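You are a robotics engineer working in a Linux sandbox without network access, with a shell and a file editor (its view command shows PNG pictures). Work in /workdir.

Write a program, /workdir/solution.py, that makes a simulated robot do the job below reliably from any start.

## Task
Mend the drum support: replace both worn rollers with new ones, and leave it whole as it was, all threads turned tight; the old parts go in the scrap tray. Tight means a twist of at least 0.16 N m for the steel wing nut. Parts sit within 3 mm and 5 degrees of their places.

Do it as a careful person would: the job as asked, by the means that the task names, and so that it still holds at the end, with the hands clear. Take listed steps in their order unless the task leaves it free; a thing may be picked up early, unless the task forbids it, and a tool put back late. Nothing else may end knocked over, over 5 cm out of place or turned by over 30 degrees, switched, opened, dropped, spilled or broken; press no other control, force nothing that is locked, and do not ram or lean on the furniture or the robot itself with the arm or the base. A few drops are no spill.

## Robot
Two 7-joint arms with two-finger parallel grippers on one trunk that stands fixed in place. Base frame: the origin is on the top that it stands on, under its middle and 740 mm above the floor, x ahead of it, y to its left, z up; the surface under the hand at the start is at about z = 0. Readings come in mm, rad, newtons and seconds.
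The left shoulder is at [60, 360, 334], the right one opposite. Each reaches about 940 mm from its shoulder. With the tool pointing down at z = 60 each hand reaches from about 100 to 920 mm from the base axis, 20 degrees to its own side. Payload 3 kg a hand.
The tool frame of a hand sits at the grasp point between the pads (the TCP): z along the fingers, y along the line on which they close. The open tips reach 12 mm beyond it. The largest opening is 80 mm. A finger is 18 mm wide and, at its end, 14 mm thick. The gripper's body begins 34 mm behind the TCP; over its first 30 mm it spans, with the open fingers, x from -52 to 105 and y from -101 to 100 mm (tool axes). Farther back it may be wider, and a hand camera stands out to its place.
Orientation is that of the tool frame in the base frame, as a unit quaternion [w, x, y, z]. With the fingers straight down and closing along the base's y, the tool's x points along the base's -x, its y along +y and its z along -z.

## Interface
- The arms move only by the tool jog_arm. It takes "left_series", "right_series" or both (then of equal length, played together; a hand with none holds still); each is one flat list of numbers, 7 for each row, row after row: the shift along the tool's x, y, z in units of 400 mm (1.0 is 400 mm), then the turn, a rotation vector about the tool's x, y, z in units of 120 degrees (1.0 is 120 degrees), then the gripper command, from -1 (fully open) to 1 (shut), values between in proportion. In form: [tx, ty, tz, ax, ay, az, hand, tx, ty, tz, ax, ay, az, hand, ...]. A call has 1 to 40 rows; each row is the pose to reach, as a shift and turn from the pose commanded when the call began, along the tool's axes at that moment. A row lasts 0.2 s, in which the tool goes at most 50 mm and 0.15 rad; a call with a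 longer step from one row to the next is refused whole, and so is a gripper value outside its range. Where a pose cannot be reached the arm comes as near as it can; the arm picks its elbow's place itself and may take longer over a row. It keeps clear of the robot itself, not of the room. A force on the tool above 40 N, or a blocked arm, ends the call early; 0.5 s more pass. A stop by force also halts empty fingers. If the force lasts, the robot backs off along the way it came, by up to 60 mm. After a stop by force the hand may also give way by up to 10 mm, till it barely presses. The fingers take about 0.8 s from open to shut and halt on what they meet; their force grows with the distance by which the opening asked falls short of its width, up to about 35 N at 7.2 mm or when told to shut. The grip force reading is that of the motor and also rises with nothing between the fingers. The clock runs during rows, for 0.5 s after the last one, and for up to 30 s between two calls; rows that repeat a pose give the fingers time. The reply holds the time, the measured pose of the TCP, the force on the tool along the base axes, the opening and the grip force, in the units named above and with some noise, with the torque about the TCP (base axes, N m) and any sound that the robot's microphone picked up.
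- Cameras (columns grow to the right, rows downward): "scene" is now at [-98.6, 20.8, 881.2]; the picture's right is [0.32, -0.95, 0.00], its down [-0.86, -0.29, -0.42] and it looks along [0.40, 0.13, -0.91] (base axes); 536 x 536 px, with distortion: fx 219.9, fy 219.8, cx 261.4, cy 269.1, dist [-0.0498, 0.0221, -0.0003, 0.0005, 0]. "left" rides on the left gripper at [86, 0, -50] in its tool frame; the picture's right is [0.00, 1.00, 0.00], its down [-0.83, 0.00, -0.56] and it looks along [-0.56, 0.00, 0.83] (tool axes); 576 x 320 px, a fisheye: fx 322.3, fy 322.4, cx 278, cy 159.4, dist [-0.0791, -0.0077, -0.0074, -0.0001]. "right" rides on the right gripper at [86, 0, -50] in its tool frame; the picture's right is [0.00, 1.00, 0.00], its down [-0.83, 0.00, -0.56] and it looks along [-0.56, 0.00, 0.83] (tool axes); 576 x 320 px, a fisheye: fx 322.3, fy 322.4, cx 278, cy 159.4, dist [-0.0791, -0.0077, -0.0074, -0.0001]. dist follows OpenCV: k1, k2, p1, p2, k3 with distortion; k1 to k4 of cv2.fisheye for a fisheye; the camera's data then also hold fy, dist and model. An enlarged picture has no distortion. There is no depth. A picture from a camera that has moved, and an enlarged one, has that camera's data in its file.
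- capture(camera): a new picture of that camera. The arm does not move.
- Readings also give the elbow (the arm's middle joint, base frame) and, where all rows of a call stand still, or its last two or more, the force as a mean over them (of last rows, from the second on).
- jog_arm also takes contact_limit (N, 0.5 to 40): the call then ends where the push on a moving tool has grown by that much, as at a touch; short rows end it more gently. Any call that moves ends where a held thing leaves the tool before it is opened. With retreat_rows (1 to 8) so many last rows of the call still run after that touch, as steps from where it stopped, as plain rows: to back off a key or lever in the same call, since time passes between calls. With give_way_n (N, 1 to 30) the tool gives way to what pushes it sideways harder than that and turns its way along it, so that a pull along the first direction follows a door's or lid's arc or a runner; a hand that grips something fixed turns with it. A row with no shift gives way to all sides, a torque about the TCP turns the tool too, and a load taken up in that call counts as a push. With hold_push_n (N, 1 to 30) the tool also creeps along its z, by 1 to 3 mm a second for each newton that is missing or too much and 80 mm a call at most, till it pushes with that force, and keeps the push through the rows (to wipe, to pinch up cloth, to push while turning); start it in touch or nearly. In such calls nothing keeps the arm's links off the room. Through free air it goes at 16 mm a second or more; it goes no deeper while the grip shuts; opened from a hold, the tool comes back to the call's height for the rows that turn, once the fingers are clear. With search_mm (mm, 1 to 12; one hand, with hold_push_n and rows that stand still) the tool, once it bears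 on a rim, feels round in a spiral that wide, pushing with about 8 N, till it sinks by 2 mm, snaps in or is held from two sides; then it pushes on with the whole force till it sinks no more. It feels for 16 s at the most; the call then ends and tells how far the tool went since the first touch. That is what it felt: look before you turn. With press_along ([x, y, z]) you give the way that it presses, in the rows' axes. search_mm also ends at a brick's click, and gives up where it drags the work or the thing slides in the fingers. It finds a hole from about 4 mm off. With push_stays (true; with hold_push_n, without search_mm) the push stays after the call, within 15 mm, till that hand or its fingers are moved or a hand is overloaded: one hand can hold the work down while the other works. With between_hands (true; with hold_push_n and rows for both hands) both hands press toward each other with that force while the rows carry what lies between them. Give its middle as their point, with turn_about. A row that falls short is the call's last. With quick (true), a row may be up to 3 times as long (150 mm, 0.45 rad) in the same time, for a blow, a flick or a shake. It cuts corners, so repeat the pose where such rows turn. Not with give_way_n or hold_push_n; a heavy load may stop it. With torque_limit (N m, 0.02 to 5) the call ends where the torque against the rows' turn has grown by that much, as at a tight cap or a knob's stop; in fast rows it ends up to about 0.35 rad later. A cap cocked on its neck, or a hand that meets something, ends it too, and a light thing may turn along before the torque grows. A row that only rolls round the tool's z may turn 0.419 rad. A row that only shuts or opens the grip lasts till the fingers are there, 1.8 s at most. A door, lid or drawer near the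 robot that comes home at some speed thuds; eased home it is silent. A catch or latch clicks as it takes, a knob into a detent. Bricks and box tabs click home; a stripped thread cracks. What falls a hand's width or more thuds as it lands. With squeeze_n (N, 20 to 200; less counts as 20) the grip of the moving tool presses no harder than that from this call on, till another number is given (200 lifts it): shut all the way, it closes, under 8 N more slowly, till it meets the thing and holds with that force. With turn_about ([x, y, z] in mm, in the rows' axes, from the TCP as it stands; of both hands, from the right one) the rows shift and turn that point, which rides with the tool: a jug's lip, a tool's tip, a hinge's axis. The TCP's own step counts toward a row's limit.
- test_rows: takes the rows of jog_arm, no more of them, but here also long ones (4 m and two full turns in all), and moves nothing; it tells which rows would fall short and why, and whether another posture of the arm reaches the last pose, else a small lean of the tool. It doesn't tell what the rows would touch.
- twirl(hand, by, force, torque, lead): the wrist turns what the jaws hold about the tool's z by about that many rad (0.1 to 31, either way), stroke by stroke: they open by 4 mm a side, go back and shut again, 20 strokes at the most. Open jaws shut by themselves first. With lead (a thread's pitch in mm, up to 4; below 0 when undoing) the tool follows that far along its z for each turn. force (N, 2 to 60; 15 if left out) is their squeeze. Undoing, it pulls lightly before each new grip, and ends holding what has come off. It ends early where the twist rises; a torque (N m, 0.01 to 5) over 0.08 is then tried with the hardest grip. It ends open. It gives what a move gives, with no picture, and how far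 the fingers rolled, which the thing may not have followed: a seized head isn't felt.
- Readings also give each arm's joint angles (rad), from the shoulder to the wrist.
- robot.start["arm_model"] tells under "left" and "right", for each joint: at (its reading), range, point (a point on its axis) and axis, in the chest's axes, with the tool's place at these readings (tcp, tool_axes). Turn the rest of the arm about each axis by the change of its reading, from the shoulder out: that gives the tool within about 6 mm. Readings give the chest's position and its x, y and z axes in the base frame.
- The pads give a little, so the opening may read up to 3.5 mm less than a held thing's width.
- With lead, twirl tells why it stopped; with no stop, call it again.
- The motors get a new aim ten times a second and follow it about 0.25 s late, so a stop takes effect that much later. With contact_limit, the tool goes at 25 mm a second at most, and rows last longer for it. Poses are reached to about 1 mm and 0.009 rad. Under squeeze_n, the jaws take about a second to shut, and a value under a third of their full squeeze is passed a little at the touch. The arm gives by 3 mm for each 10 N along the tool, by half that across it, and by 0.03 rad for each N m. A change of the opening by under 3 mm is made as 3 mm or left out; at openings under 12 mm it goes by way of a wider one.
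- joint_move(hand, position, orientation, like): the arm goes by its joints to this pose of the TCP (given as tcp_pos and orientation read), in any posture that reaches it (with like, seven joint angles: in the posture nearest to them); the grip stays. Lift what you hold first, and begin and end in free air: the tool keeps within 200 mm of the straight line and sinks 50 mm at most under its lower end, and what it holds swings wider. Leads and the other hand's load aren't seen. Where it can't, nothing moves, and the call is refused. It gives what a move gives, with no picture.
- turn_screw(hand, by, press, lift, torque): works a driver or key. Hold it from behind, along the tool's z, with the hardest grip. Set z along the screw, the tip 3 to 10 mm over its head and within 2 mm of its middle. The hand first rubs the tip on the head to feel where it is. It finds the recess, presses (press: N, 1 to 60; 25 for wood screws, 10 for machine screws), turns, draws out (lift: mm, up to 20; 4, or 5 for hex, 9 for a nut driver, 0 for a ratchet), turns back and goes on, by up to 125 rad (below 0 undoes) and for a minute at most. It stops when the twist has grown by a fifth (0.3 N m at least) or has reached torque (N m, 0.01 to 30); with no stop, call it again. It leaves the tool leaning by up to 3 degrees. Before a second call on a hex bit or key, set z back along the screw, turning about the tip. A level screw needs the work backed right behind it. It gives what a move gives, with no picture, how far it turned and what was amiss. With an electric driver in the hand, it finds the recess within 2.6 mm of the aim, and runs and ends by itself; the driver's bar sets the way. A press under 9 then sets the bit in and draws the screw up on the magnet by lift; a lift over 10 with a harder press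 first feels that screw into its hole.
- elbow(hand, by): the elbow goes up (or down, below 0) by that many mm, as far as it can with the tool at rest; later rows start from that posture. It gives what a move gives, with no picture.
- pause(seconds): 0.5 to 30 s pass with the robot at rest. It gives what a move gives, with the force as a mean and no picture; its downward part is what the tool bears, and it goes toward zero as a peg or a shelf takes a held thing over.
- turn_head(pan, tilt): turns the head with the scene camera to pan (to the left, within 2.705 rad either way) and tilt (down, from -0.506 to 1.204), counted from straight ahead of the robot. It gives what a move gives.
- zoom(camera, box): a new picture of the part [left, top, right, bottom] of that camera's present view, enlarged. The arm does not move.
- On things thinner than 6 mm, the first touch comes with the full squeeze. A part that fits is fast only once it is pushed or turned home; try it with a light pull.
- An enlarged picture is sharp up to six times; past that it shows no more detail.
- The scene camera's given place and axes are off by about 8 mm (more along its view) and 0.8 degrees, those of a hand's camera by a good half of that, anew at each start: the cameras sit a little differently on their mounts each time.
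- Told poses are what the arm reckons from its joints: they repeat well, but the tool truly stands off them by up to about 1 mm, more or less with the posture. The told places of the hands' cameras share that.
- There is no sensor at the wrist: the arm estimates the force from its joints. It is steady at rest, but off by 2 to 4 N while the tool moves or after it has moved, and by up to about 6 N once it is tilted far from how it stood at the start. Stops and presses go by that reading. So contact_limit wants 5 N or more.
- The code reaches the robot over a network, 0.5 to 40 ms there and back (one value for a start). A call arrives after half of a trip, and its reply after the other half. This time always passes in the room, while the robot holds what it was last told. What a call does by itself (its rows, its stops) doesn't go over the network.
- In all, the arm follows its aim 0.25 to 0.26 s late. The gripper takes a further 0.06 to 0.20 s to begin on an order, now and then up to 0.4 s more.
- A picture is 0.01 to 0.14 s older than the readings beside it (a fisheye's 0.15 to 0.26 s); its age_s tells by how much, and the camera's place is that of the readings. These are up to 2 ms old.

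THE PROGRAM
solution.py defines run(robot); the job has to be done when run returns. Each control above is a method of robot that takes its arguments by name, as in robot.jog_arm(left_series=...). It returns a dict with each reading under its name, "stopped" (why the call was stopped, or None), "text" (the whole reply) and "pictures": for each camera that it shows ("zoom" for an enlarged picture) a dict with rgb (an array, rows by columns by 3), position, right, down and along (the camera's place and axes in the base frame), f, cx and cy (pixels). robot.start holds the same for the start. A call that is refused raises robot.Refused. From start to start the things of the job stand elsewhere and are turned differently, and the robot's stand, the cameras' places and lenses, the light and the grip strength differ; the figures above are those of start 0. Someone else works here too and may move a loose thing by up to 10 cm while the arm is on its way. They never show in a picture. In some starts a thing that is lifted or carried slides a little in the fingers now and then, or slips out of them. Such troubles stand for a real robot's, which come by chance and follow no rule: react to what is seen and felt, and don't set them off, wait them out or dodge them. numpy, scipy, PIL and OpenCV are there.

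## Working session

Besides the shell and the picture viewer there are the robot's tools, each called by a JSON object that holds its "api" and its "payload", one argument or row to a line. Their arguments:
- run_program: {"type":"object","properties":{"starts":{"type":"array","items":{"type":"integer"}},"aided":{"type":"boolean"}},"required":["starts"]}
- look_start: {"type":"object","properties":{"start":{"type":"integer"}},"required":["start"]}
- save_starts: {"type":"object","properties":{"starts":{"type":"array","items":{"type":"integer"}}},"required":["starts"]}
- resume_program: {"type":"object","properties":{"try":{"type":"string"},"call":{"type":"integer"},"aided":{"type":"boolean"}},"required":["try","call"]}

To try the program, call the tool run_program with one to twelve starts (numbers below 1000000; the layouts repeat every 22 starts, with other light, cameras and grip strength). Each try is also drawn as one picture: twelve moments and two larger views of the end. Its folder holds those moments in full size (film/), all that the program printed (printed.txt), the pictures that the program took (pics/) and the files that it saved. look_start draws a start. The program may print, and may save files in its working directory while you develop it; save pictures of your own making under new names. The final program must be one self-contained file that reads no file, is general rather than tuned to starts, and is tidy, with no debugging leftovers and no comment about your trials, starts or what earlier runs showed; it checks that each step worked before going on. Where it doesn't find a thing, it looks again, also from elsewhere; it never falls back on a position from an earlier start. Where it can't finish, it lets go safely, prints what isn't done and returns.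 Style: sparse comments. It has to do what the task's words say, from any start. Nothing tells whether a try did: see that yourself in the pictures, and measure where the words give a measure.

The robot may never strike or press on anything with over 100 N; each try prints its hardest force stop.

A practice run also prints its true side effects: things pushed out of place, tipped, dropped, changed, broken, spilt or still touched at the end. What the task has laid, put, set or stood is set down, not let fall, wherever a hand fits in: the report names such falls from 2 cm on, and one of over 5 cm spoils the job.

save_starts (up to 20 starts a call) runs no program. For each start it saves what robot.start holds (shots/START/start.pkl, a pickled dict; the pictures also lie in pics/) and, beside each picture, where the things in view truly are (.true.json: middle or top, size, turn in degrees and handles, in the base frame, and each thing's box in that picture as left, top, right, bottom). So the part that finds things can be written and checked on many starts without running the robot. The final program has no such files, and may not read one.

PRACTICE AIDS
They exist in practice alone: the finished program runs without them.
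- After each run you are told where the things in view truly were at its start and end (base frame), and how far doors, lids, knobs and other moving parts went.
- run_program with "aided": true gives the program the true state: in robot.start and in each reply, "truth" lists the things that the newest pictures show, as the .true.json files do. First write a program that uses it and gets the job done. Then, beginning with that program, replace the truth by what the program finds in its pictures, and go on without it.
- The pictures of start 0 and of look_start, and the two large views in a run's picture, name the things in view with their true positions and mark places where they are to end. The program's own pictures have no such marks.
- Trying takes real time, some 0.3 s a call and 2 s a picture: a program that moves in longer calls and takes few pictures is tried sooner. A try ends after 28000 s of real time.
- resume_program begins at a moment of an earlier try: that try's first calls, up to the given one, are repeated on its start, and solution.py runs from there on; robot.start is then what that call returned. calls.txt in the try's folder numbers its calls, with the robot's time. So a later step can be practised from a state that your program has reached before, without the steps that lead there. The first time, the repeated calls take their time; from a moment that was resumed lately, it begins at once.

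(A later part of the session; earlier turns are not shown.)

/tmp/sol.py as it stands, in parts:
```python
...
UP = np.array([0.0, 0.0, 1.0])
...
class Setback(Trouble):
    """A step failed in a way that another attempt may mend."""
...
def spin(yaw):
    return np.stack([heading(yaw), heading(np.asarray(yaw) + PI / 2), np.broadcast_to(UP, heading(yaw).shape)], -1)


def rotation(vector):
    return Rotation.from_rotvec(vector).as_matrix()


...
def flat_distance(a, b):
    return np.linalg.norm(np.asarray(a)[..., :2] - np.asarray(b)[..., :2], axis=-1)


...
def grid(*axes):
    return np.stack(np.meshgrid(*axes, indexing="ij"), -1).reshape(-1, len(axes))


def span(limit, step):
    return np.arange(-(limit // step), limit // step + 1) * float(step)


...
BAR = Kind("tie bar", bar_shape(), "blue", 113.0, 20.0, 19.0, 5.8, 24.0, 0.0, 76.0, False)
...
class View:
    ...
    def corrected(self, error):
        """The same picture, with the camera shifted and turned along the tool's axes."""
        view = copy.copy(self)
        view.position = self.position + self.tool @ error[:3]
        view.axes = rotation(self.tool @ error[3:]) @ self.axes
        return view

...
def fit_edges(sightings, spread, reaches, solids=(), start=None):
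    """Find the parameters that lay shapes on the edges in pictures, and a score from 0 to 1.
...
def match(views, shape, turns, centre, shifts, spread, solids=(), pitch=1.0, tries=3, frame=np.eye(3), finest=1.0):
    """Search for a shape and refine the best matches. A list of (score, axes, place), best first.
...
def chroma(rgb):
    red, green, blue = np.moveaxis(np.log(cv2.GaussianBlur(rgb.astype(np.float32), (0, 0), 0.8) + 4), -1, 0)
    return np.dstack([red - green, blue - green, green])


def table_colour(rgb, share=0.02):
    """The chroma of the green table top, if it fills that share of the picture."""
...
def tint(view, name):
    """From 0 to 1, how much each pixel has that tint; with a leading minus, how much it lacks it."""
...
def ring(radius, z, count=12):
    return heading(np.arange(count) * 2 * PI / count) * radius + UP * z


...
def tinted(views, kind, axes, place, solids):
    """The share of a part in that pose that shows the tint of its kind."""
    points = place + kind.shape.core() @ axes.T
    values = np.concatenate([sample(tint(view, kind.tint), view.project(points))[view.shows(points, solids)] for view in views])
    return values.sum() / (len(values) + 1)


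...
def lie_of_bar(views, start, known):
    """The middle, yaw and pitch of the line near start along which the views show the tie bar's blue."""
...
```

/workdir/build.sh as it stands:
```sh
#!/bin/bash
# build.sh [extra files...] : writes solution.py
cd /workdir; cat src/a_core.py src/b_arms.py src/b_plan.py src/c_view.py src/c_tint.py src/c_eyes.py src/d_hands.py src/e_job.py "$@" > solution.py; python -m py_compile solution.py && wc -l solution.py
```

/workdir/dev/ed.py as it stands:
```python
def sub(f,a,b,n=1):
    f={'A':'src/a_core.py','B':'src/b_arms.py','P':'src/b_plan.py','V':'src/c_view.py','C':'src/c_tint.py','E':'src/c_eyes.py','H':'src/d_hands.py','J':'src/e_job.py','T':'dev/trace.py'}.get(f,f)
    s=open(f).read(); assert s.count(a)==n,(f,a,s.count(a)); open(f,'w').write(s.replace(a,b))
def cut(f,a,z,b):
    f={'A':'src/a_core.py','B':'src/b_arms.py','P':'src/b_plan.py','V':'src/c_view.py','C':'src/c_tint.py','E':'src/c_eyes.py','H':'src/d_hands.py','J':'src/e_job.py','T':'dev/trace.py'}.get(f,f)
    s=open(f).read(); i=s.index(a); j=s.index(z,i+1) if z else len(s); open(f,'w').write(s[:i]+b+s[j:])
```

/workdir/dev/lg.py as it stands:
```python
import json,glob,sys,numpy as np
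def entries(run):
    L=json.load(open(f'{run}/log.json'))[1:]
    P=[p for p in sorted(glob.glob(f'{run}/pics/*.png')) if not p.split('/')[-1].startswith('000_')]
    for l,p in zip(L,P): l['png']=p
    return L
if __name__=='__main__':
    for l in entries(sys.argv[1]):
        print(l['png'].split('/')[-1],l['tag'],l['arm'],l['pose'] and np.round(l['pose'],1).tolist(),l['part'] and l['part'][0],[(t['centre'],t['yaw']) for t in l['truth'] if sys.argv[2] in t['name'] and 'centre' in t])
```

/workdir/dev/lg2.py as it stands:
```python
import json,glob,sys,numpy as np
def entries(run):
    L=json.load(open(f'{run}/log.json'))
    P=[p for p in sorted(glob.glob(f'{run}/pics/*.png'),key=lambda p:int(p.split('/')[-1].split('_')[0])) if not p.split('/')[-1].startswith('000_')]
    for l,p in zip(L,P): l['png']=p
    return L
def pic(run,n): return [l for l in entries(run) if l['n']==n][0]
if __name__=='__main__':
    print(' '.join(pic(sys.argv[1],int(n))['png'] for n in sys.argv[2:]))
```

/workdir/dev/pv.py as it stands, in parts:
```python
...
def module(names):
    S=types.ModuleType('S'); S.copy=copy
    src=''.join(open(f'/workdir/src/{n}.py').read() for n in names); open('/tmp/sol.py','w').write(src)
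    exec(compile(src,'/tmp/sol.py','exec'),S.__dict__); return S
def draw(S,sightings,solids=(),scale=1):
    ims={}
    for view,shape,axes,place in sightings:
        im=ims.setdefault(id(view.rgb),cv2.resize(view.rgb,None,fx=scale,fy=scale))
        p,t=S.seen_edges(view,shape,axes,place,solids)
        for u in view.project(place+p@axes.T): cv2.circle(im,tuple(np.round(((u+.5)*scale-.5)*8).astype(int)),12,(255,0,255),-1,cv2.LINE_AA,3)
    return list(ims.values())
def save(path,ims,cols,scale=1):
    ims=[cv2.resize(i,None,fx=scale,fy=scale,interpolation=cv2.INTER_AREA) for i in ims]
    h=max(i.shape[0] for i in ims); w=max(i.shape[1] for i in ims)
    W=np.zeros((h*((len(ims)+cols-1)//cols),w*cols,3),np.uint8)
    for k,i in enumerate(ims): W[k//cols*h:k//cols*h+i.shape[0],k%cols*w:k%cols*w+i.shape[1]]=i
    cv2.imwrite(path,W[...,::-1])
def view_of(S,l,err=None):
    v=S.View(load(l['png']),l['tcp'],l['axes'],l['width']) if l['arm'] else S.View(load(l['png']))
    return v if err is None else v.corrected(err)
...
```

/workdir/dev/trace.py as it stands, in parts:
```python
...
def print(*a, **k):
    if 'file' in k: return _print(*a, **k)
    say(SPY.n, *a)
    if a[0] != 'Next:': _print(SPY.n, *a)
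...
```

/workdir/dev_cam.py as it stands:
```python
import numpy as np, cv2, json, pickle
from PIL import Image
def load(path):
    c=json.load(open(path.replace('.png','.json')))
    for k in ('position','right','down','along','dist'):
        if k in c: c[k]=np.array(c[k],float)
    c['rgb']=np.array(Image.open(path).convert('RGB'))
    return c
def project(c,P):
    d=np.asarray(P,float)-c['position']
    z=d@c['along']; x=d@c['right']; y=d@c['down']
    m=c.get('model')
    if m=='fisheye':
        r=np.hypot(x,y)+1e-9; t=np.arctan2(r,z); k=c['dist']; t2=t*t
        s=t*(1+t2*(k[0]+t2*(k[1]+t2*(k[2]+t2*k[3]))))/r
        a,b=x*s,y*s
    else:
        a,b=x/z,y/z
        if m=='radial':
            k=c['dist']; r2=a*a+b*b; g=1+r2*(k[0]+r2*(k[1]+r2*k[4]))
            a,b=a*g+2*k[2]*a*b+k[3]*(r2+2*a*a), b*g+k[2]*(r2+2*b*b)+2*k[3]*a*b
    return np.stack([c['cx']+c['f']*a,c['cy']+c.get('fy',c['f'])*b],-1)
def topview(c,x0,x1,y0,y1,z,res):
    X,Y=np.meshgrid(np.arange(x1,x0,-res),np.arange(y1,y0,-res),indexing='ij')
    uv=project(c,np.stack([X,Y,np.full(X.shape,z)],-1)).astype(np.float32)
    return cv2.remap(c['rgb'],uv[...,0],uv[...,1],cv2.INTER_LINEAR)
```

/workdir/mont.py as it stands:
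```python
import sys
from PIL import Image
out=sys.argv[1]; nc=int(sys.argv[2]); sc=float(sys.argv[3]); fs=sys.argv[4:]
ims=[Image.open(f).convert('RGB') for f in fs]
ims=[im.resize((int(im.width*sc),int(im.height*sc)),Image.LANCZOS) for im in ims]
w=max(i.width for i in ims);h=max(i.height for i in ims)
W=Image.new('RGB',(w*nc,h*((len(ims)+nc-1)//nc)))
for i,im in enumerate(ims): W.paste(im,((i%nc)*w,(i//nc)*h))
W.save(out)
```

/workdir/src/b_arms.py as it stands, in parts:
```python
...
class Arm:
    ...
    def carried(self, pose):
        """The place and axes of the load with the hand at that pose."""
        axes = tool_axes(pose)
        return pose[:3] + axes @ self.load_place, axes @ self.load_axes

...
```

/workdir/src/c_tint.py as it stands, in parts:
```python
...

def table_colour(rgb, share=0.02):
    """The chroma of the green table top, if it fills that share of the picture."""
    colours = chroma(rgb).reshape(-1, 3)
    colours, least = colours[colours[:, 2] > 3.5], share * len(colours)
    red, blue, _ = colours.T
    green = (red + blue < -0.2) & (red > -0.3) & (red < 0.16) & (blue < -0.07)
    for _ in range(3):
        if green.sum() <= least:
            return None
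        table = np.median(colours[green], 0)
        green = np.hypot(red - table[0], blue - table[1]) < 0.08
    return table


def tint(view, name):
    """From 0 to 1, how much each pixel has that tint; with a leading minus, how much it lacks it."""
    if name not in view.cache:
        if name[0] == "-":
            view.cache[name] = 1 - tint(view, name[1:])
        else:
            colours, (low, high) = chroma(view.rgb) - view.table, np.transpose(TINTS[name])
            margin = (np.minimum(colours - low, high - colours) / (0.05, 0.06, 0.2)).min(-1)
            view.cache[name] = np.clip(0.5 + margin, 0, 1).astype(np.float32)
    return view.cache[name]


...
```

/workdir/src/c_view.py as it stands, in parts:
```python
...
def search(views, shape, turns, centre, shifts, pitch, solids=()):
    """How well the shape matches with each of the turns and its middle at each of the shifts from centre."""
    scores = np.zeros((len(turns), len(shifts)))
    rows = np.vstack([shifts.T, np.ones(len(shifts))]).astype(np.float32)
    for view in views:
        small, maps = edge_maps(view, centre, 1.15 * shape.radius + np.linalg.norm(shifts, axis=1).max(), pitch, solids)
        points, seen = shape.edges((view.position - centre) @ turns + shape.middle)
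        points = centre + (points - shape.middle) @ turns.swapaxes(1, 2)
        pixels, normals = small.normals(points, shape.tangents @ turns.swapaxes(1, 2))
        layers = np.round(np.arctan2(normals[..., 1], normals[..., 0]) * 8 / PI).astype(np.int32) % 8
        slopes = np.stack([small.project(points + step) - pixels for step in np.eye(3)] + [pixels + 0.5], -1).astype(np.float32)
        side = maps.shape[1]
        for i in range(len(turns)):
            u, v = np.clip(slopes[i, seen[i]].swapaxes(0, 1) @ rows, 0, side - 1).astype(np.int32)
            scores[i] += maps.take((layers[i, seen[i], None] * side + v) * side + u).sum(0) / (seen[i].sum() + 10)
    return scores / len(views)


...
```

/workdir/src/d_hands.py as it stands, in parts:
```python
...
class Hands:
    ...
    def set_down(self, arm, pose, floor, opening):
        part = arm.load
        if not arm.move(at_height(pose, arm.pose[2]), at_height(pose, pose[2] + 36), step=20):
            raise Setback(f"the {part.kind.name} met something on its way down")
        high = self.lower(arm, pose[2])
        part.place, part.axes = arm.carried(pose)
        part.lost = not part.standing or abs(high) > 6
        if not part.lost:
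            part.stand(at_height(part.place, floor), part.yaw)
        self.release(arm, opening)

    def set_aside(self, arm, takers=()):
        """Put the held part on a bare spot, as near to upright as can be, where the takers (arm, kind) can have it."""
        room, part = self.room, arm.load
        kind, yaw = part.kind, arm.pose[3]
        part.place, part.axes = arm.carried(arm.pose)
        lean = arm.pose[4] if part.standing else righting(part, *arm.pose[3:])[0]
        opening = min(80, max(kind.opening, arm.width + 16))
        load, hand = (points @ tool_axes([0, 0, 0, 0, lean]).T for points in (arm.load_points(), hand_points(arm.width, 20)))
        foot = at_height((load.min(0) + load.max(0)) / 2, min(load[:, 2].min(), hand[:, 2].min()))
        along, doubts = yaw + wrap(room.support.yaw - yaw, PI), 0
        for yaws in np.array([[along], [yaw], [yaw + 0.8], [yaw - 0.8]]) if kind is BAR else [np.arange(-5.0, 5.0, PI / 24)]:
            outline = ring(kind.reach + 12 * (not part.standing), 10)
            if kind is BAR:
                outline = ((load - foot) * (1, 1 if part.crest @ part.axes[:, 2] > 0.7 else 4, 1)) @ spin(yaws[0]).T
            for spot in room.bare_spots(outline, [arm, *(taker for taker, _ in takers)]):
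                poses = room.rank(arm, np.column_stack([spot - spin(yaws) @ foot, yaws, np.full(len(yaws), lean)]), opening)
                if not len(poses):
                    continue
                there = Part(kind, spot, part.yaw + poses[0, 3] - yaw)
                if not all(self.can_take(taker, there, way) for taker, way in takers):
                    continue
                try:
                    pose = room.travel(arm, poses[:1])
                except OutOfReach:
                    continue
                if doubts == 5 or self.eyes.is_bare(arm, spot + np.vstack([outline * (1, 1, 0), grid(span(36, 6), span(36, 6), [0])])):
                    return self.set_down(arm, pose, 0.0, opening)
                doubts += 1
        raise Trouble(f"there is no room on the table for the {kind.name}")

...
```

```bash
cd /workdir && PYTHONPATH=dev python - <<'E'
from ed import *
cut('C','def table_colour','def tint(','''def table_colour(rgb, share=0.02):
    """The chroma of the green table top, if it fills that share of the picture."""
    colours = chroma(rgb).reshape(-1, 3)
    red, blue, light = colours.T
    green = (red + blue < -0.19) & (red > -0.3) & (red < 0.16) & (blue < -0.07) & (light > 3.5)
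    for _ in range(3):
        if green.mean() < 0.01:
            return None
        table = np.median(colours[green], 0)
        green = (np.hypot(red - table[0], blue - table[1]) < 0.08) & (light > 3.5)
    return table if green.mean() > share and table[0] + table[1] < -0.15 else None


''')
sub('H','''            outline = ring(kind.reach + 12 * (not part.standing), 10)
''','''            outline = np.vstack([ring(kind.reach + 12 * (not part.standing), 10), 10 * UP])
''')
sub('H','''        part.place, part.axes = arm.carried(pose)
        part.lost = not part.standing or abs(high) > 6
''','''        part.place, part.axes = arm.carried(pose)
        if part.standing and high > 10:
            self.room.ground[flat_distance(self.room.ground, part.place) < 45, 2] = 0
            raise Setback(f"something lies under the {part.kind.name}")
        part.lost = not part.standing or abs(high) > 6
''')
E
(python dev/surv.py $(seq 200 229) > /tmp/s1.txt 2>&1 &) ; python dev/surv.py $(seq 230 259) > /tmp/s2.txt 2>&1; sleep 5; cat /tmp/s1.txt /tmp/s2.txt
```

```text
200 sup 0.87 [ -9. -12.] 0.5 ok | tray 0.92 [-1.  0.] 1.6 | r 0.70 [ 3. -4.] | r 0.71 [ 2. -4.] | r 0.51  | leaf 0.92 [-3.  6.] 1.3 1.4
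201 sup 0.90 [-6. -7.] -0.0 ok | tray 0.94 [-12. -10.] 1.2 | r 0.76 [1. 0.] | r 0.77 [ 4. -0.] | r 0.53  | leaf 0.93 [0. 5.] 0.9 1.1
202 sup 0.89 [-9. 14.] 0.2 ok | tray 0.93 [-2.  1.] 0.2 | r 0.83 [-2. -1.] | r 0.84 [-2.  1.] | r 0.56  | leaf 0.93 [3. 7.] 1.1 1.2
203 sup 0.89 [ 1. 18.] -0.2 ok | tray 0.93 [-2. -8.] 0.5 | r 0.80 [2. 1.] | r 0.81 [-1. -0.] | r 0.51  | leaf 0.93 [-3.  5.] 0.5 1.2
204 sup 0.88 [-17.   7.] 0.3 ok | tray 0.94 [-6. -8.] 1.9 | r 0.72 [ 6. -2.] | r 0.70 [5. 3.] | r 0.54  | leaf 0.91 [-1.  3.] 1.0 1.1
205 sup 0.90 [-16.   8.] -0.3 ok | tray 0.95 [-4. -6.] -0.1 | r 0.73 [ 4. -1.] | r 0.72 [ 3. -1.] | r 0.54  | leaf 0.90 [0. 5.] 0.2 1.2
206 sup 0.89 [-0. 12.] -0.7 ok | tray 0.90 [ 7. -0.] 0.1 | r 0.73 [-3.  0.] | r 0.69 [-1.  4.] | r 0.56  | leaf 0.91 [-12.   6.] -1.6 1.1
207 sup 0.87 [-6.  0.] -0.7 ok | tray 0.97 [-0. -8.] -0.5 | r 0.77 [3. 2.] | r 0.78 [1. 1.] | r 0.53  | leaf 0.96 [3. 3.] -0.2 1.3
208 sup 0.90 [-14.  -2.] 0.7 ok | tray 0.95 [-9. -6.] 3.0 | r 0.73 [ 4. -1.] | r 0.69 [ 0. -2.] | r 0.52  | leaf 0.95 [-2.  6.] 1.2 1.1
209 sup 0.88 [2. 3.] -0.5 ok | tray 0.90 [-3. -5.] 2.3 | r 0.72 [ 2. -1.] | r 0.70 [-0. -1.] | r 0.56  | leaf 0.91 [-3.  8.] -0.7 1.2
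210 sup 0.89 [3. 4.] 0.9 ok | tray 0.99  | r 0.71 [ 1. -0.] | r 0.61 [1. 1.] | r 0.53  | leaf 0.93 [-1.  4.] -0.1 1.1
211 sup 0.89 [-5. 14.] -0.3 ok | tray 0.93 [-2. -5.] 1.1 | r 0.75 [ 2. -0.] | r 0.74 [1. 1.] | r 0.55  | leaf 0.92 [-0.  5.] 0.1 1.1
212 sup 0.83 [-13.  -4.] 0.1 ok | tray 0.91 [-2. -4.] 1.8 | r 0.77 [4. 1.] | r 0.77 [4. 6.] | r 0.51  | leaf 0.98 [-7.  3.] 0.7 1.1
213 sup 0.90 [ 1. -4.] -0.6 ok | tray 0.94  | r 0.87 [ 6. -0.] | r 0.82 [4. 2.] | r 0.56  | leaf 0.98 [1. 6.] -0.4 1.1
214 sup 0.90 [  4. -10.] 0.3 ok | tray 0.96 [-10.  -7.] -0.4 | r 0.77 [ 2. -4.] | r 0.72 [ 1. -2.] | r 0.53  | leaf 0.95 [-0.  6.] 1.8 1.0
215 sup 0.87 [-14.  -3.] -0.3 ok | tray 0.94 [-15. -10.] 2.5 | r 0.73 [ 4. -2.] | r 0.72 [6. 3.] | r 0.53  | leaf 0.95 [-1.  2.] 0.6 1.1
216 sup 0.89 [ -6. -14.] 0.3 ok | tray 0.96 [-8. -7.] 0.2 | r 0.70 [ 5. -1.] | r 0.68 [5. 1.] | r 0.55  | leaf 0.95 [2. 4.] 0.4 1.1
217 sup 0.90 [-15.   2.] -0.6 ok | tray 0.93 [ -8. -12.] 2.3 | r 0.80 [-0.  6.] | r 0.71 [6. 4.] | r 0.57  | leaf 0.96 [3. 1.] -0.1 1.1
218 sup 0.89 [-29.  -3.] 0.0 ok | tray 0.98 [-6. -7.] 1.6 | r 0.76 [5. 0.] | r 0.72 [6. 1.] | r 0.55  | leaf 0.94 [3. 3.] 0.5 1.1
219 sup 0.90 [ 3. 15.] 1.5 ok | tray 0.98 [-2. -2.] 0.2 | r 0.65 [4. 3.] | r 0.70 [ 5. -1.] | r 0.53  | leaf 0.92 [-6.  7.] -0.4 1.0
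220 sup 0.88 [ 9. -1.] -0.2 ok | tray 0.91 [12.  7.] 0.4 | r 0.71 [-6. -3.] | r 0.73 [-4.  1.] | r 0.51  | leaf 0.92 [2. 9.] 1.4 1.0
221 sup 0.83 [-15.   0.] -0.1 ok | tray 0.91 [-7. -6.] 0.2 | r 0.76 [ 3. -0.] | r 0.73 [ 1. -1.] | r 0.53  | leaf 0.91 [6. 3.] 1.6 1.0
222 sup 0.89 [-1. -2.] -0.0 ok | tray 0.91 [4. 5.] 0.1 | r 0.86 [ 0. -1.] | r 0.82 [-0. -2.] | r 0.55  | leaf 0.92 [-7.  5.] 0.4 1.1
223 sup 0.90 [9. 1.] 0.9 ok | tray 0.93 [-6.  2.] 2.6 | r 0.81 [ 6. -5.] | r 0.76 [4. 1.] | r 0.56  | leaf 0.93 [-4.  8.] 2.1 1.0
224 sup 0.88 [15.  1.] -0.8 ok | tray 0.90 [ 0. -3.] 1.1 | r 0.72 [0. 2.] | r 0.69 [3. 2.] | r 0.55  | leaf 0.94 [-3.  6.] 0.2 1.1
225 sup 0.87 [ 1. -1.] 0.7 ok | tray 0.92 [-7. -5.] 0.6 | r 0.71 [ 1. -3.] | r 0.71 [ 1. -3.] | r 0.48  | leaf 0.92 [-7.  6.] 1.1 1.0
226 sup 0.87 [ 1. -0.] -0.7 ok | tray 0.92 [-4. -9.] 0.5 | r 0.74 [2. 1.] | r 0.71 [1. 2.] | r 0.55  | leaf 0.92 [-0.  6.] 0.7 1.0
227 sup 0.89 [-4. 11.] 0.7 ok | tray 0.97 [-12.  -8.] 1.0 | r 0.70 [10.  4.] | r 0.55 [-63. -60.] | r 0.68  | leaf 0.92 [-3.  3.] 0.5 1.0
228 sup 0.88 [-7.  1.] -0.2 ok | tray 0.96 [-5. -7.] 0.9 | r 0.68 [4. 2.] | r 0.71 [6. 2.] | r 0.50  | leaf 0.91 [-3.  5.] -0.2 1.1
229 sup 0.90 [-15.  -3.] -0.9 ok | tray 0.97 [-1. -8.] -1.6 | r 0.77 [-1. -1.] | r 0.71 [1. 3.] | r 0.55  | leaf 0.96 [6. 4.] -0.5 1.0
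230 sup 0.90 [ -5. -22.] -0.7 ok | tray 0.98 [-5. -9.] 1.0 | r 0.78 [ 0. -0.] | r 0.77 [1. 2.] | r 0.55  | leaf 0.95 [5. 6.] -0.0 1.4
231 sup 0.89 [11.  5.] -0.4 ok | tray 0.92 [-8. -5.] 1.9 | r 0.81 [ 0. -3.] | r 0.75 [-3. -2.] | r 0.56  | leaf 0.91 [4. 9.] 0.4 1.1
232 sup 0.88 [11. -8.] -0.8 ok | tray 0.92  | r 0.75 [4. 1.] | r 0.70 [  3. -14.] | r 0.57  | leaf 0.91 [12. 11.] -0.7 1.2
233 sup 0.89 [-5. -1.] 0.1 ok | tray 0.93 [-8. -6.] 0.5 | r 0.72 [2. 1.] | r 0.72 [ 3. -1.] | r 0.56  | leaf 0.93 [-1.  5.] 0.5 1.2
234 sup 0.85 [17.  5.] -1.1 ok | tray 0.86 [9. 1.] 2.4 | r 0.76 [-0.  1.] | r 0.77 [-2. -1.] | r 0.54  | leaf 0.99 [2. 8.] 0.5 1.1
235 sup 0.88 [11. -4.] -0.3 ok | tray 0.91 [5. 3.] 0.1 | r 0.71 [-0.  1.] | r 0.68 [-2. -1.] | r 0.57  | leaf 0.94 [0. 9.] 0.9 1.2
236 sup 0.89 [ 2. 13.] 0.2 ok | tray 0.94 [-3. -6.] 0.7 | r 0.74 [ 3. -0.] | r 0.72 [4. 0.] | r 0.53  | leaf 0.93 [1. 5.] 0.9 1.1
237 sup 0.87 [ 5. -5.] -0.1 ok | tray 0.91 [-15. -10.] 0.9 | r 0.75 [3. 3.] | r 0.75 [ 3. -1.] | r 0.51  | leaf 0.93 [1. 4.] 1.3 1.2
238 sup 0.88 [ 6. -2.] -0.4 ok | tray 0.89 [ 2. -1.] 2.1 | r 0.86 [-2.  1.] | r 0.78 [-2.  2.] | r 0.56  | leaf 0.91 [-7.  7.] -0.8 1.0
239 sup 0.89 [14. -1.] 0.0 ok | tray 0.93 [ -8. -12.] 0.5 | r 0.79 [1. 3.] | r 0.73 [3. 2.] | r 0.57  | leaf 0.95 [1. 7.] 0.7 1.3
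240 sup 0.89 [11. -5.] 0.2 ok | tray 0.92 [-7. -7.] 0.7 | r 0.71 [ 2. -1.] | r 0.65 [ 4. -1.] | r 0.53  | leaf 0.92 [-12.   7.] -0.6 1.1
241 sup 0.88 [-4. -5.] 0.7 ok | tray 0.97  | r 0.76 [ 1. -3.] | r 0.70 [ 4. -5.] | r 0.53  | leaf 0.92 [0. 7.] -0.9 1.1
242 sup 0.89 [10.  0.] -0.2 ok | tray 0.93 [-5. -6.] 0.4 | r 0.79 [-4. -1.] | r 0.73 [-1.  2.] | r 0.53  | leaf 0.93 [2. 8.] 0.7 1.1
243 sup 0.90 [-12.   5.] 0.7 ok | tray 0.93 [-5. -3.] 0.9 | r 0.76 [-2. -4.] | r 0.76 [ 4. -2.] | r 0.55  | leaf 0.92 [-2.  7.] 0.6 1.1
244 sup 0.89 [-21.  -4.] -0.3 ok | tray 0.94 [-3. -5.] 1.2 | r 0.81 [1. 0.] | r 0.73 [ 2. -0.] | r 0.54  | leaf 0.88 [-3.  4.] -0.3 1.1
245 sup 0.88 [-5. 23.] 0.7 ok | tray 0.91 [-6. -5.] 1.5 | r 0.72 [ 4. -4.] | r 0.72 [3. 0.] | r 0.55  | leaf 0.91 [-6.  8.] 1.3 1.0
246 sup 0.85 [ 2. 14.] -0.0 ok | tray 0.91 [ 1. -1.] 0.6 | r 0.83 [6. 5.] | r 0.74 [6. 2.] | r 0.51  | leaf 0.96 [-4.  2.] 0.2 1.1
247 sup 0.89 [12.  8.] -1.1 ok | tray 0.93 [ -3. -12.] -1.3 | r 0.74 [3. 3.] | r 0.69 [1. 4.] | r 0.56  | leaf 0.93 [1. 5.] -0.4 1.1
248 sup 0.89 [9. 7.] 0.1 ok | tray 0.92 [-5. -8.] 0.8 | r 0.83 [1. 0.] | r 0.81 [ 0. -1.] | r 0.54  | leaf 0.93 [-6.  7.] 1.2 1.1
249 sup 0.88 [ 12. -11.] 0.1 ok | tray 0.93 [-4. -5.] 0.0 | r 0.71 [4. 0.] | r 0.70 [5. 1.] | r 0.47  | leaf 0.92 [3. 6.] 1.6 1.1
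250 sup 0.86 [ 15. -21.] -0.9 ok | tray 0.90 [-6. -5.] -0.3 | r 0.70 [-2.  3.] | r 0.69 [-3. -2.] | r 0.54  | leaf 0.88 [-18.   9.] -2.2 1.1
251 sup 0.88 [ 12. -11.] -0.4 ok | tray 0.96 [-1. -5.] 0.3 | r 0.55 [ 1. -0.] | r 0.56 [265. -29.] | r 0.51  | leaf 0.95 [1. 8.] 0.4 1.1
252 sup 0.89 [-15.  -4.] -0.9 ok | tray 0.98 [ -4. -11.] 2.1 | r 0.70 [2. 1.] | r 0.68 [5. 2.] | r 0.55  | leaf 0.93 [3. 5.] 0.1 1.0
253 sup 0.90 [0. 0.] -0.1 ok | tray 0.96 [-8. -8.] 0.7 | r 0.75 [3. 2.] | r 0.73 [7. 1.] | r 0.56  | leaf 0.94 [-0.  5.] 0.1 1.1
254 sup 0.87 [23. -4.] 0.3 ok | tray 0.97  | r 0.73 [ 2. -0.] | r 0.68 [ 5. -8.] | r 0.52  | leaf 0.89 [8. 9.] -0.3 1.1
255 sup 0.86 [-1.  7.] -0.0 ok | tray 0.92 [-4. -5.] 1.1 | r 0.70 [0. 2.] | r 0.72 [-0. -3.] | r 0.56  | leaf 0.91 [-7.  8.] -0.3 1.0
256 sup 0.84 [17. -1.] -1.2 ok | tray 0.84 [13. 10.] -1.6 | r 0.82 [-5. -5.] | r 0.77 [-4.  0.] | r 0.55  | leaf 0.97 [2. 8.] 0.5 1.0
257 sup 0.89 [ 4. 17.] 0.1 ok | tray 0.91 [-5. -9.] 0.5 | r 0.74 [2. 0.] | r 0.71 [2. 1.] | r 0.51  | leaf 0.93 [-1.  7.] 0.8 1.0
258 sup 0.88 [ 3. 17.] 0.0 ok | tray 0.92 [-6. -3.] 0.2 | r 0.68 [-0.  0.] | r 0.69 [0. 0.] | r 0.52  | leaf 0.92 [-1.  5.] 0.8 1.0
259 sup 0.88 [ 9. -2.] 0.0 ok | tray 0.91 [8. 0.] -0.0 | r 0.74 [ 1. -1.] | r 0.74 [-0. -2.] | r 0.50  | leaf 0.93 [2. 6.] 1.2 1.0
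```

```bash
cd /workdir && python mont.py /tmp/a.png 3 0.8 shots/251/pics/000_scene.png shots/227/pics/000_scene.png shots/247/pics/000_scene.png shots/227/pics/000_left.png shots/218/pics/000_left.png shots/252/pics/000_right.png; python - <<'E'
import numpy as np
R=np.load('/tmp/cast.npy'); np.set_printoptions(suppress=True,linewidth=200)
for k in (0,1):
    r=R[R[:,1]==k]
    for name,v in (('warm',(r[:,6]-r[:,7])/2),('green',-(r[:,6]+r[:,7])/2),('lum',r[:,8])):
        o=np.argsort(v); print(k,name,[(int(r[i,0]),round(v[i],3)) for i in [*o[:3],*o[-3:]]])
E
python - <<'E'
import pickle,numpy as np,cv2,glob
rows=[]
for d in glob.glob('/workdir/shots/*'):
    st=pickle.load(open(d+'/start.pkl','rb')); r=[int(d.split('/')[-1])]
    for cam in ('scene','left','right'):
        g=cv2.cvtColor(np.array(st['pictures'][cam]['rgb']),cv2.COLOR_RGB2GRAY).astype(np.float32)
        hp=np.abs(g-cv2.GaussianBlur(g,(0,0),1)); lp=np.abs(cv2.GaussianBlur(g,(0,0),1.5)-cv2.GaussianBlur(g,(0,0),4))
        r+=[np.median(hp),np.percentile(hp,99)/np.percentile(lp,99)]
    rows.append(r)
R=np.array(rows)
for k,name in enumerate(['scene noise','scene sharp','left noise','left sharp','right noise','right sharp']):
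    o=np.argsort(R[:,k+1]); print(name,[(int(R[i,0]),round(R[i,k+1],2)) for i in [*o[:3],*o[-3:]]])
E
```

```text
0 warm [(212, np.float64(-0.025)), (251, np.float64(-0.002)), (218, np.float64(0.008)), (36, np.float64(0.165)), (219, np.float64(0.167)), (247, np.float64(0.193))]
0 green [(20, np.float64(0.14)), (17, np.float64(0.145)), (16, np.float64(0.148)), (220, np.float64(0.198)), (0, np.float64(0.201)), (240, np.float64(0.209))]
0 lum [(233, np.float64(4.412)), (6, np.float64(4.619)), (215, np.float64(4.622)), (213, np.float64(5.023)), (39, np.float64(5.07)), (30, np.float64(5.072))]
1 warm [(212, np.float64(-0.022)), (246, np.float64(-0.006)), (251, np.float64(-0.001)), (232, np.float64(0.141)), (228, np.float64(0.141)), (31, np.float64(0.157))]
1 green [(227, np.float64(0.103)), (224, np.float64(0.116)), (16, np.float64(0.116)), (21, np.float64(0.195)), (219, np.float64(0.2)), (34, np.float64(0.206))]
1 lum [(232, np.float64(4.664)), (254, np.float64(4.696)), (241, np.float64(4.719)), (25, np.float64(5.304)), (227, np.float64(5.354)), (213, np.float64(5.408))]
scene noise [(21, np.float64(0.59)), (14, np.float64(0.6)), (246, np.float64(0.61)), (236, np.float64(1.56)), (29, np.float64(1.61)), (28, np.float64(1.69))]
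scene sharp [(225, np.float64(0.66)), (21, np.float64(0.66)), (248, np.float64(0.66)), (217, np.float64(1.22)), (229, np.float64(1.23)), (2, np.float64(1.24))]
left noise [(20, np.float64(0.52)), (245, np.float64(0.53)), (30, np.float64(0.55)), (230, np.float64(1.53)), (16, np.float64(1.54)), (26, np.float64(1.57))]
left sharp [(0, np.float64(0.39)), (20, np.float64(0.4)), (244, np.float64(0.42)), (236, np.float64(1.27)), (4, np.float64(1.29)), (208, np.float64(1.29))]
right noise [(43, np.float64(0.47)), (222, np.float64(0.52)), (32, np.float64(0.52)), (213, np.float64(1.6)), (11, np.float64(1.61)), (28, np.float64(1.65))]
right sharp [(259, np.float64(0.31)), (252, np.float64(0.31)), (246, np.float64(0.35)), (234, np.float64(0.97)), (36, np.float64(1.04)), (256, np.float64(1.07))]
```

View /tmp/a.png

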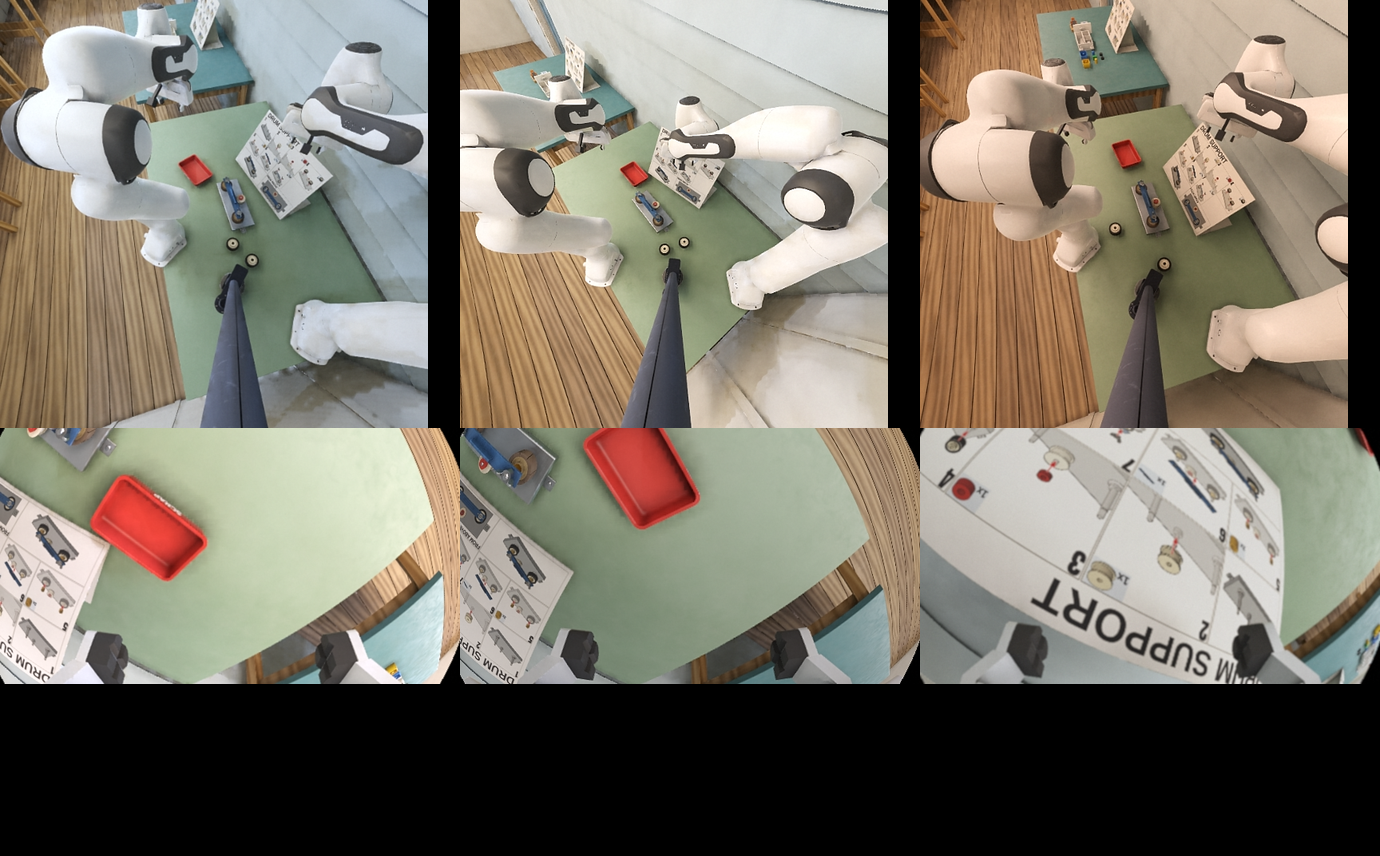

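```bash
cd /workdir && grep -n -A8 "find the tie bar" runs/040_start26/trace.txt | cut -c1-140; python - <<'E'
import sys; sys.path.insert(0,'/workdir/dev')
from lg2 import entries
for l in entries('runs/040_start26'):
    if 494<l['n']<520: print(l['n'],l['png'],[round(x) for x in l['tcp']],[ (t['centre'],t['yaw']) for t in l['truth'] if t['name']=='tie bar'])
E
cat dev/barfit.py | head -30
```

```text
134:494 Next: find the tie bar
135-  examine 505 3 [392.0, 459.0, 10.0] credit 0.98 [386.0, 446.0, 9.0] tilt 5
136-  examine 517 3 [386.0, 446.0, 9.0] credit 1.03 [386.0, 446.0, -6.0] tilt 179
137-  inspect 517 True [386.5, 445.7, -5.9] tilt 179 err [0.5, -0.3, -15.9] true tilt 0 post None
138-517 Next: stand the tie bar on the table
139-  examine 538 3 [373.0, 452.0, -6.0] credit 1.48 [386.0, 446.0, 10.0] tilt 0
140-  inspect 538 True [386.4, 445.5, 10.0] tilt 0 err [0.4, -0.5, 0.0] true tilt 0 post None
141-538 Next: fit the tie bar
142-  spot 541 True 0.59 0.72 [386.7, 445.6, 10.0] tilt 0 err [0.7, -0.4, 0.0] true tilt 0
497 runs/040_start26/pics/548_left.png [421, 425, 200] [([386.0, 446.0, 10.0], -117.0)]
501 runs/040_start26/pics/552_left.png [398, 346, 200] [([386.0, 446.0, 10.0], -117.0)]
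505 runs/040_start26/pics/557_left.png [359, 432, 200] [([386.0, 446.0, 10.0], -117.0)]
508 runs/040_start26/pics/560_left.png [398, 489, 165] [([386.0, 446.0, 10.0], -117.0)]
513 runs/040_start26/pics/565_left.png [390, 401, 165] [([386.0, 446.0, 10.0], -117.0)]
517 runs/040_start26/pics/569_left.png [430, 450, 165] [([386.0, 446.0, 10.0], -117.0)]
import sys; sys.path.insert(0,'/workdir/dev')
from near import *
from scipy.optimize import least_squares
S=module(['a_core','c_view','c_tint'])
items=[]
for run in sorted(glob.glob('runs/019_*')):
    L=entries(run); cal=pickle.load(open(run+'/cal.pkl','rb'))
    for l in L:
        if l['tag'] in('held','close') and l['part'][0]=='tie bar':
            t=[t for t in l['truth'] if t['name']=='tie bar']
            if not t: continue
            t=t[0]; v=view_of(S,l,cal[l['arm']]); foot=np.array([*t['centre'][:2],t['foot_top_z'][0]]); F=S.spin(l['pose'][3]); R=S.spin(np.radians(t['yaw']))
            def sg(f): return [(v,S.BAR.shape,S.rotation(F@f[3:])@R,foot+F@f[:3])]
            best=max((S.fit_edges(sg,[1,1.5,.5,.005,.01,.02],(1.5,1,.7),start=np.array([0,y,0,0,0,0.])) for y in(-1.5,0,1.5)),key=lambda r:r[1])
            _,_,R2,pl=sg(best[0])[0]; items.append((v,R2,pl)); print(run[5:],l['tag'],best[0][:3].round(1),round(best[1],2))
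save('/tmp/m1.png',draw(S,[(v,S.BAR.shape,R,pl) for v,R,pl in items[:6]]),3,.9)
```

```bash
cd /workdir && cat > dev/bar2.py <<'E'
import sys; sys.path.insert(0,'/workdir/dev')
from pv import *
from lg2 import entries
S=module(['a_core','c_view','c_tint']); np.set_printoptions(suppress=True,linewidth=200,precision=2)
run='runs/040_start26'; L=entries(run)
for ns in ((497,501,505),(508,513,517)):
    V=[]
    for l in L:
        if l['n'] in ns:
            v=view_of(S,l); v.table=S.table_colour(v.rgb); V.append(v.corrected(np.array(l['error'])))
    centre,yaw,slope=S.lie_of_bar(V,np.array([386,446,9.]),[])
    print(centre,np.degrees([yaw,slope]))
    angles = S.grid(yaw + S.span(0.03, 0.03), S.span(0.05, 0.05) - slope, np.arange(20) * np.pi / 10)
    turns = S.Rotation.from_euler("ZYX", angles).as_matrix()
    shifts = S.grid(S.span(16, 4), S.span(9, 3), S.span(12, 3)) @ S.spin(yaw).T
    res=S.match(V,S.BAR.shape,turns,centre,shifts,[5,5,5,.3,.3,.3],[],1.5,6,finest=1.5)
    for sc,ax,pl in res: print('  ',round(sc,2),pl+ax@S.BAR.shape.middle,round(np.degrees(np.arccos(ax[2,2]))),round(S.tinted(V,S.BAR,ax,pl,[]),2))
    ax=S.spin(np.radians(-117)); pl=np.array([386.4,445.5,0])
    print('true',S.fit_edges(lambda f:[(v,S.BAR.shape,S.rotation(f[3:])@ax,pl+f[:3]) for v in V],[5,5,5,.3,.3,.3],(2,1.5,1.5)))
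save('/tmp/a.png',draw(S,[(v,S.BAR.shape,ax,pl) for v in V]),2,1)
E
python dev/bar2.py
```

```text
[385.75 448.18   2.1 ] [64.8  -1.11]
   0.57 [386.49 445.39  -5.96] 179 0.71
   0.57 [386.4  445.23  -5.84] 179 0.71
   0.47 [393.26 459.03  -6.03] 179 0.65
   0.41 [387.56 445.07   8.52] 21 0.68
   0.39 [385.04 445.82   9.31] 9 0.71
   0.38 [382.8  446.76  -8.02] 166 0.7
true (array([ 0.2 , -0.19, -0.81, -0.01, -0.01,  0.01]), 0.5273744848378202)
[384.75 446.19   0.02] [66.35  0.  ]
   0.65 [386.46 445.75  -5.95] 179 0.64
   0.65 [386.47 445.75  -5.93] 179 0.64
   0.65 [386.47 445.75  -5.94] 179 0.64
   0.53 [393.22 459.47  -6.08] 179 0.6
   0.43 [388.57 444.75   8.49] 18 0.6
   0.42 [381.48 448.37  -7.88] 147 0.62
true (array([-0.05,  0.29, -0.95, -0.  , -0.01,  0.01]), 0.6021042522871569)
```

View /tmp/a.png

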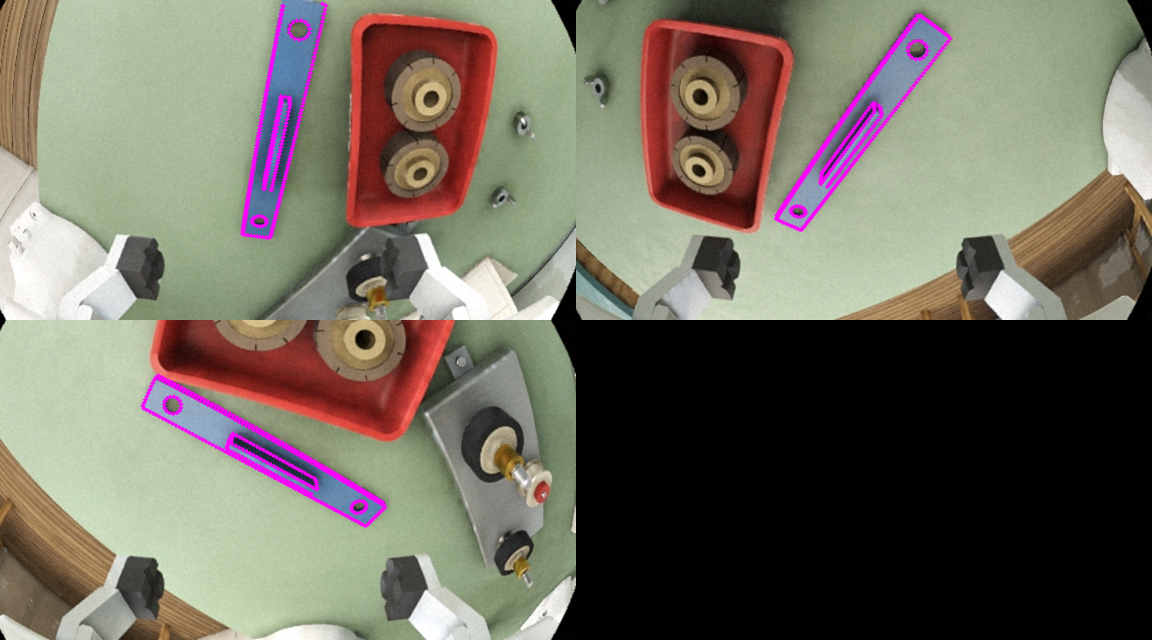

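```bash
cd /workdir && PYTHONPATH=dev python - <<'E'
from ed import *
sub('V','''    return scores / len(views)
''','''    lowest = centre[2] + shifts[:, 2] + (turns[:, 2] @ (shape.points - shape.middle).T).min(1)[:, None]
    return scores / len(views) - 0.04 * np.maximum(-lowest - 4, 0)  # nothing lies below the table top
''')
E
python dev/bar2.py; cat > dev/drops.py.tmp <<'E'
E
rm dev/drops.py.tmp; ./build.sh dev/trace.py
```

```text
[385.75 448.18   2.1 ] [64.8  -1.11]
   0.53 [386.43 445.33   9.17] 1 0.71
   0.53 [386.49 445.41   9.15] 1 0.71
   0.43 [379.65 431.78   9.13] 1 0.7
   0.43 [391.04 454.63   9.05] 1 0.62
   0.42 [393.42 459.41   9.04] 1 0.65
   0.37 [388.6  444.06   9.75] 15 0.69
true (array([ 0.2 , -0.19, -0.81, -0.01, -0.01,  0.01]), 0.5273744848378202)
[384.75 446.19   0.02] [66.35  0.  ]
   0.6 [386.3  445.83   9.06] 0 0.61
   0.6 [386.3  445.84   9.05] 0 0.61
   0.6 [386.31 445.83   9.07] 0 0.61
   0.6 [386.31 445.84   9.06] 0 0.61
   0.49 [383.19 439.66   8.89] 0 0.71
   0.49 [393.04 459.45   8.98] 0 0.57
true (array([-0.05,  0.29, -0.95, -0.  , -0.01,  0.01]), 0.6021042522871569)
2217 solution.py
```

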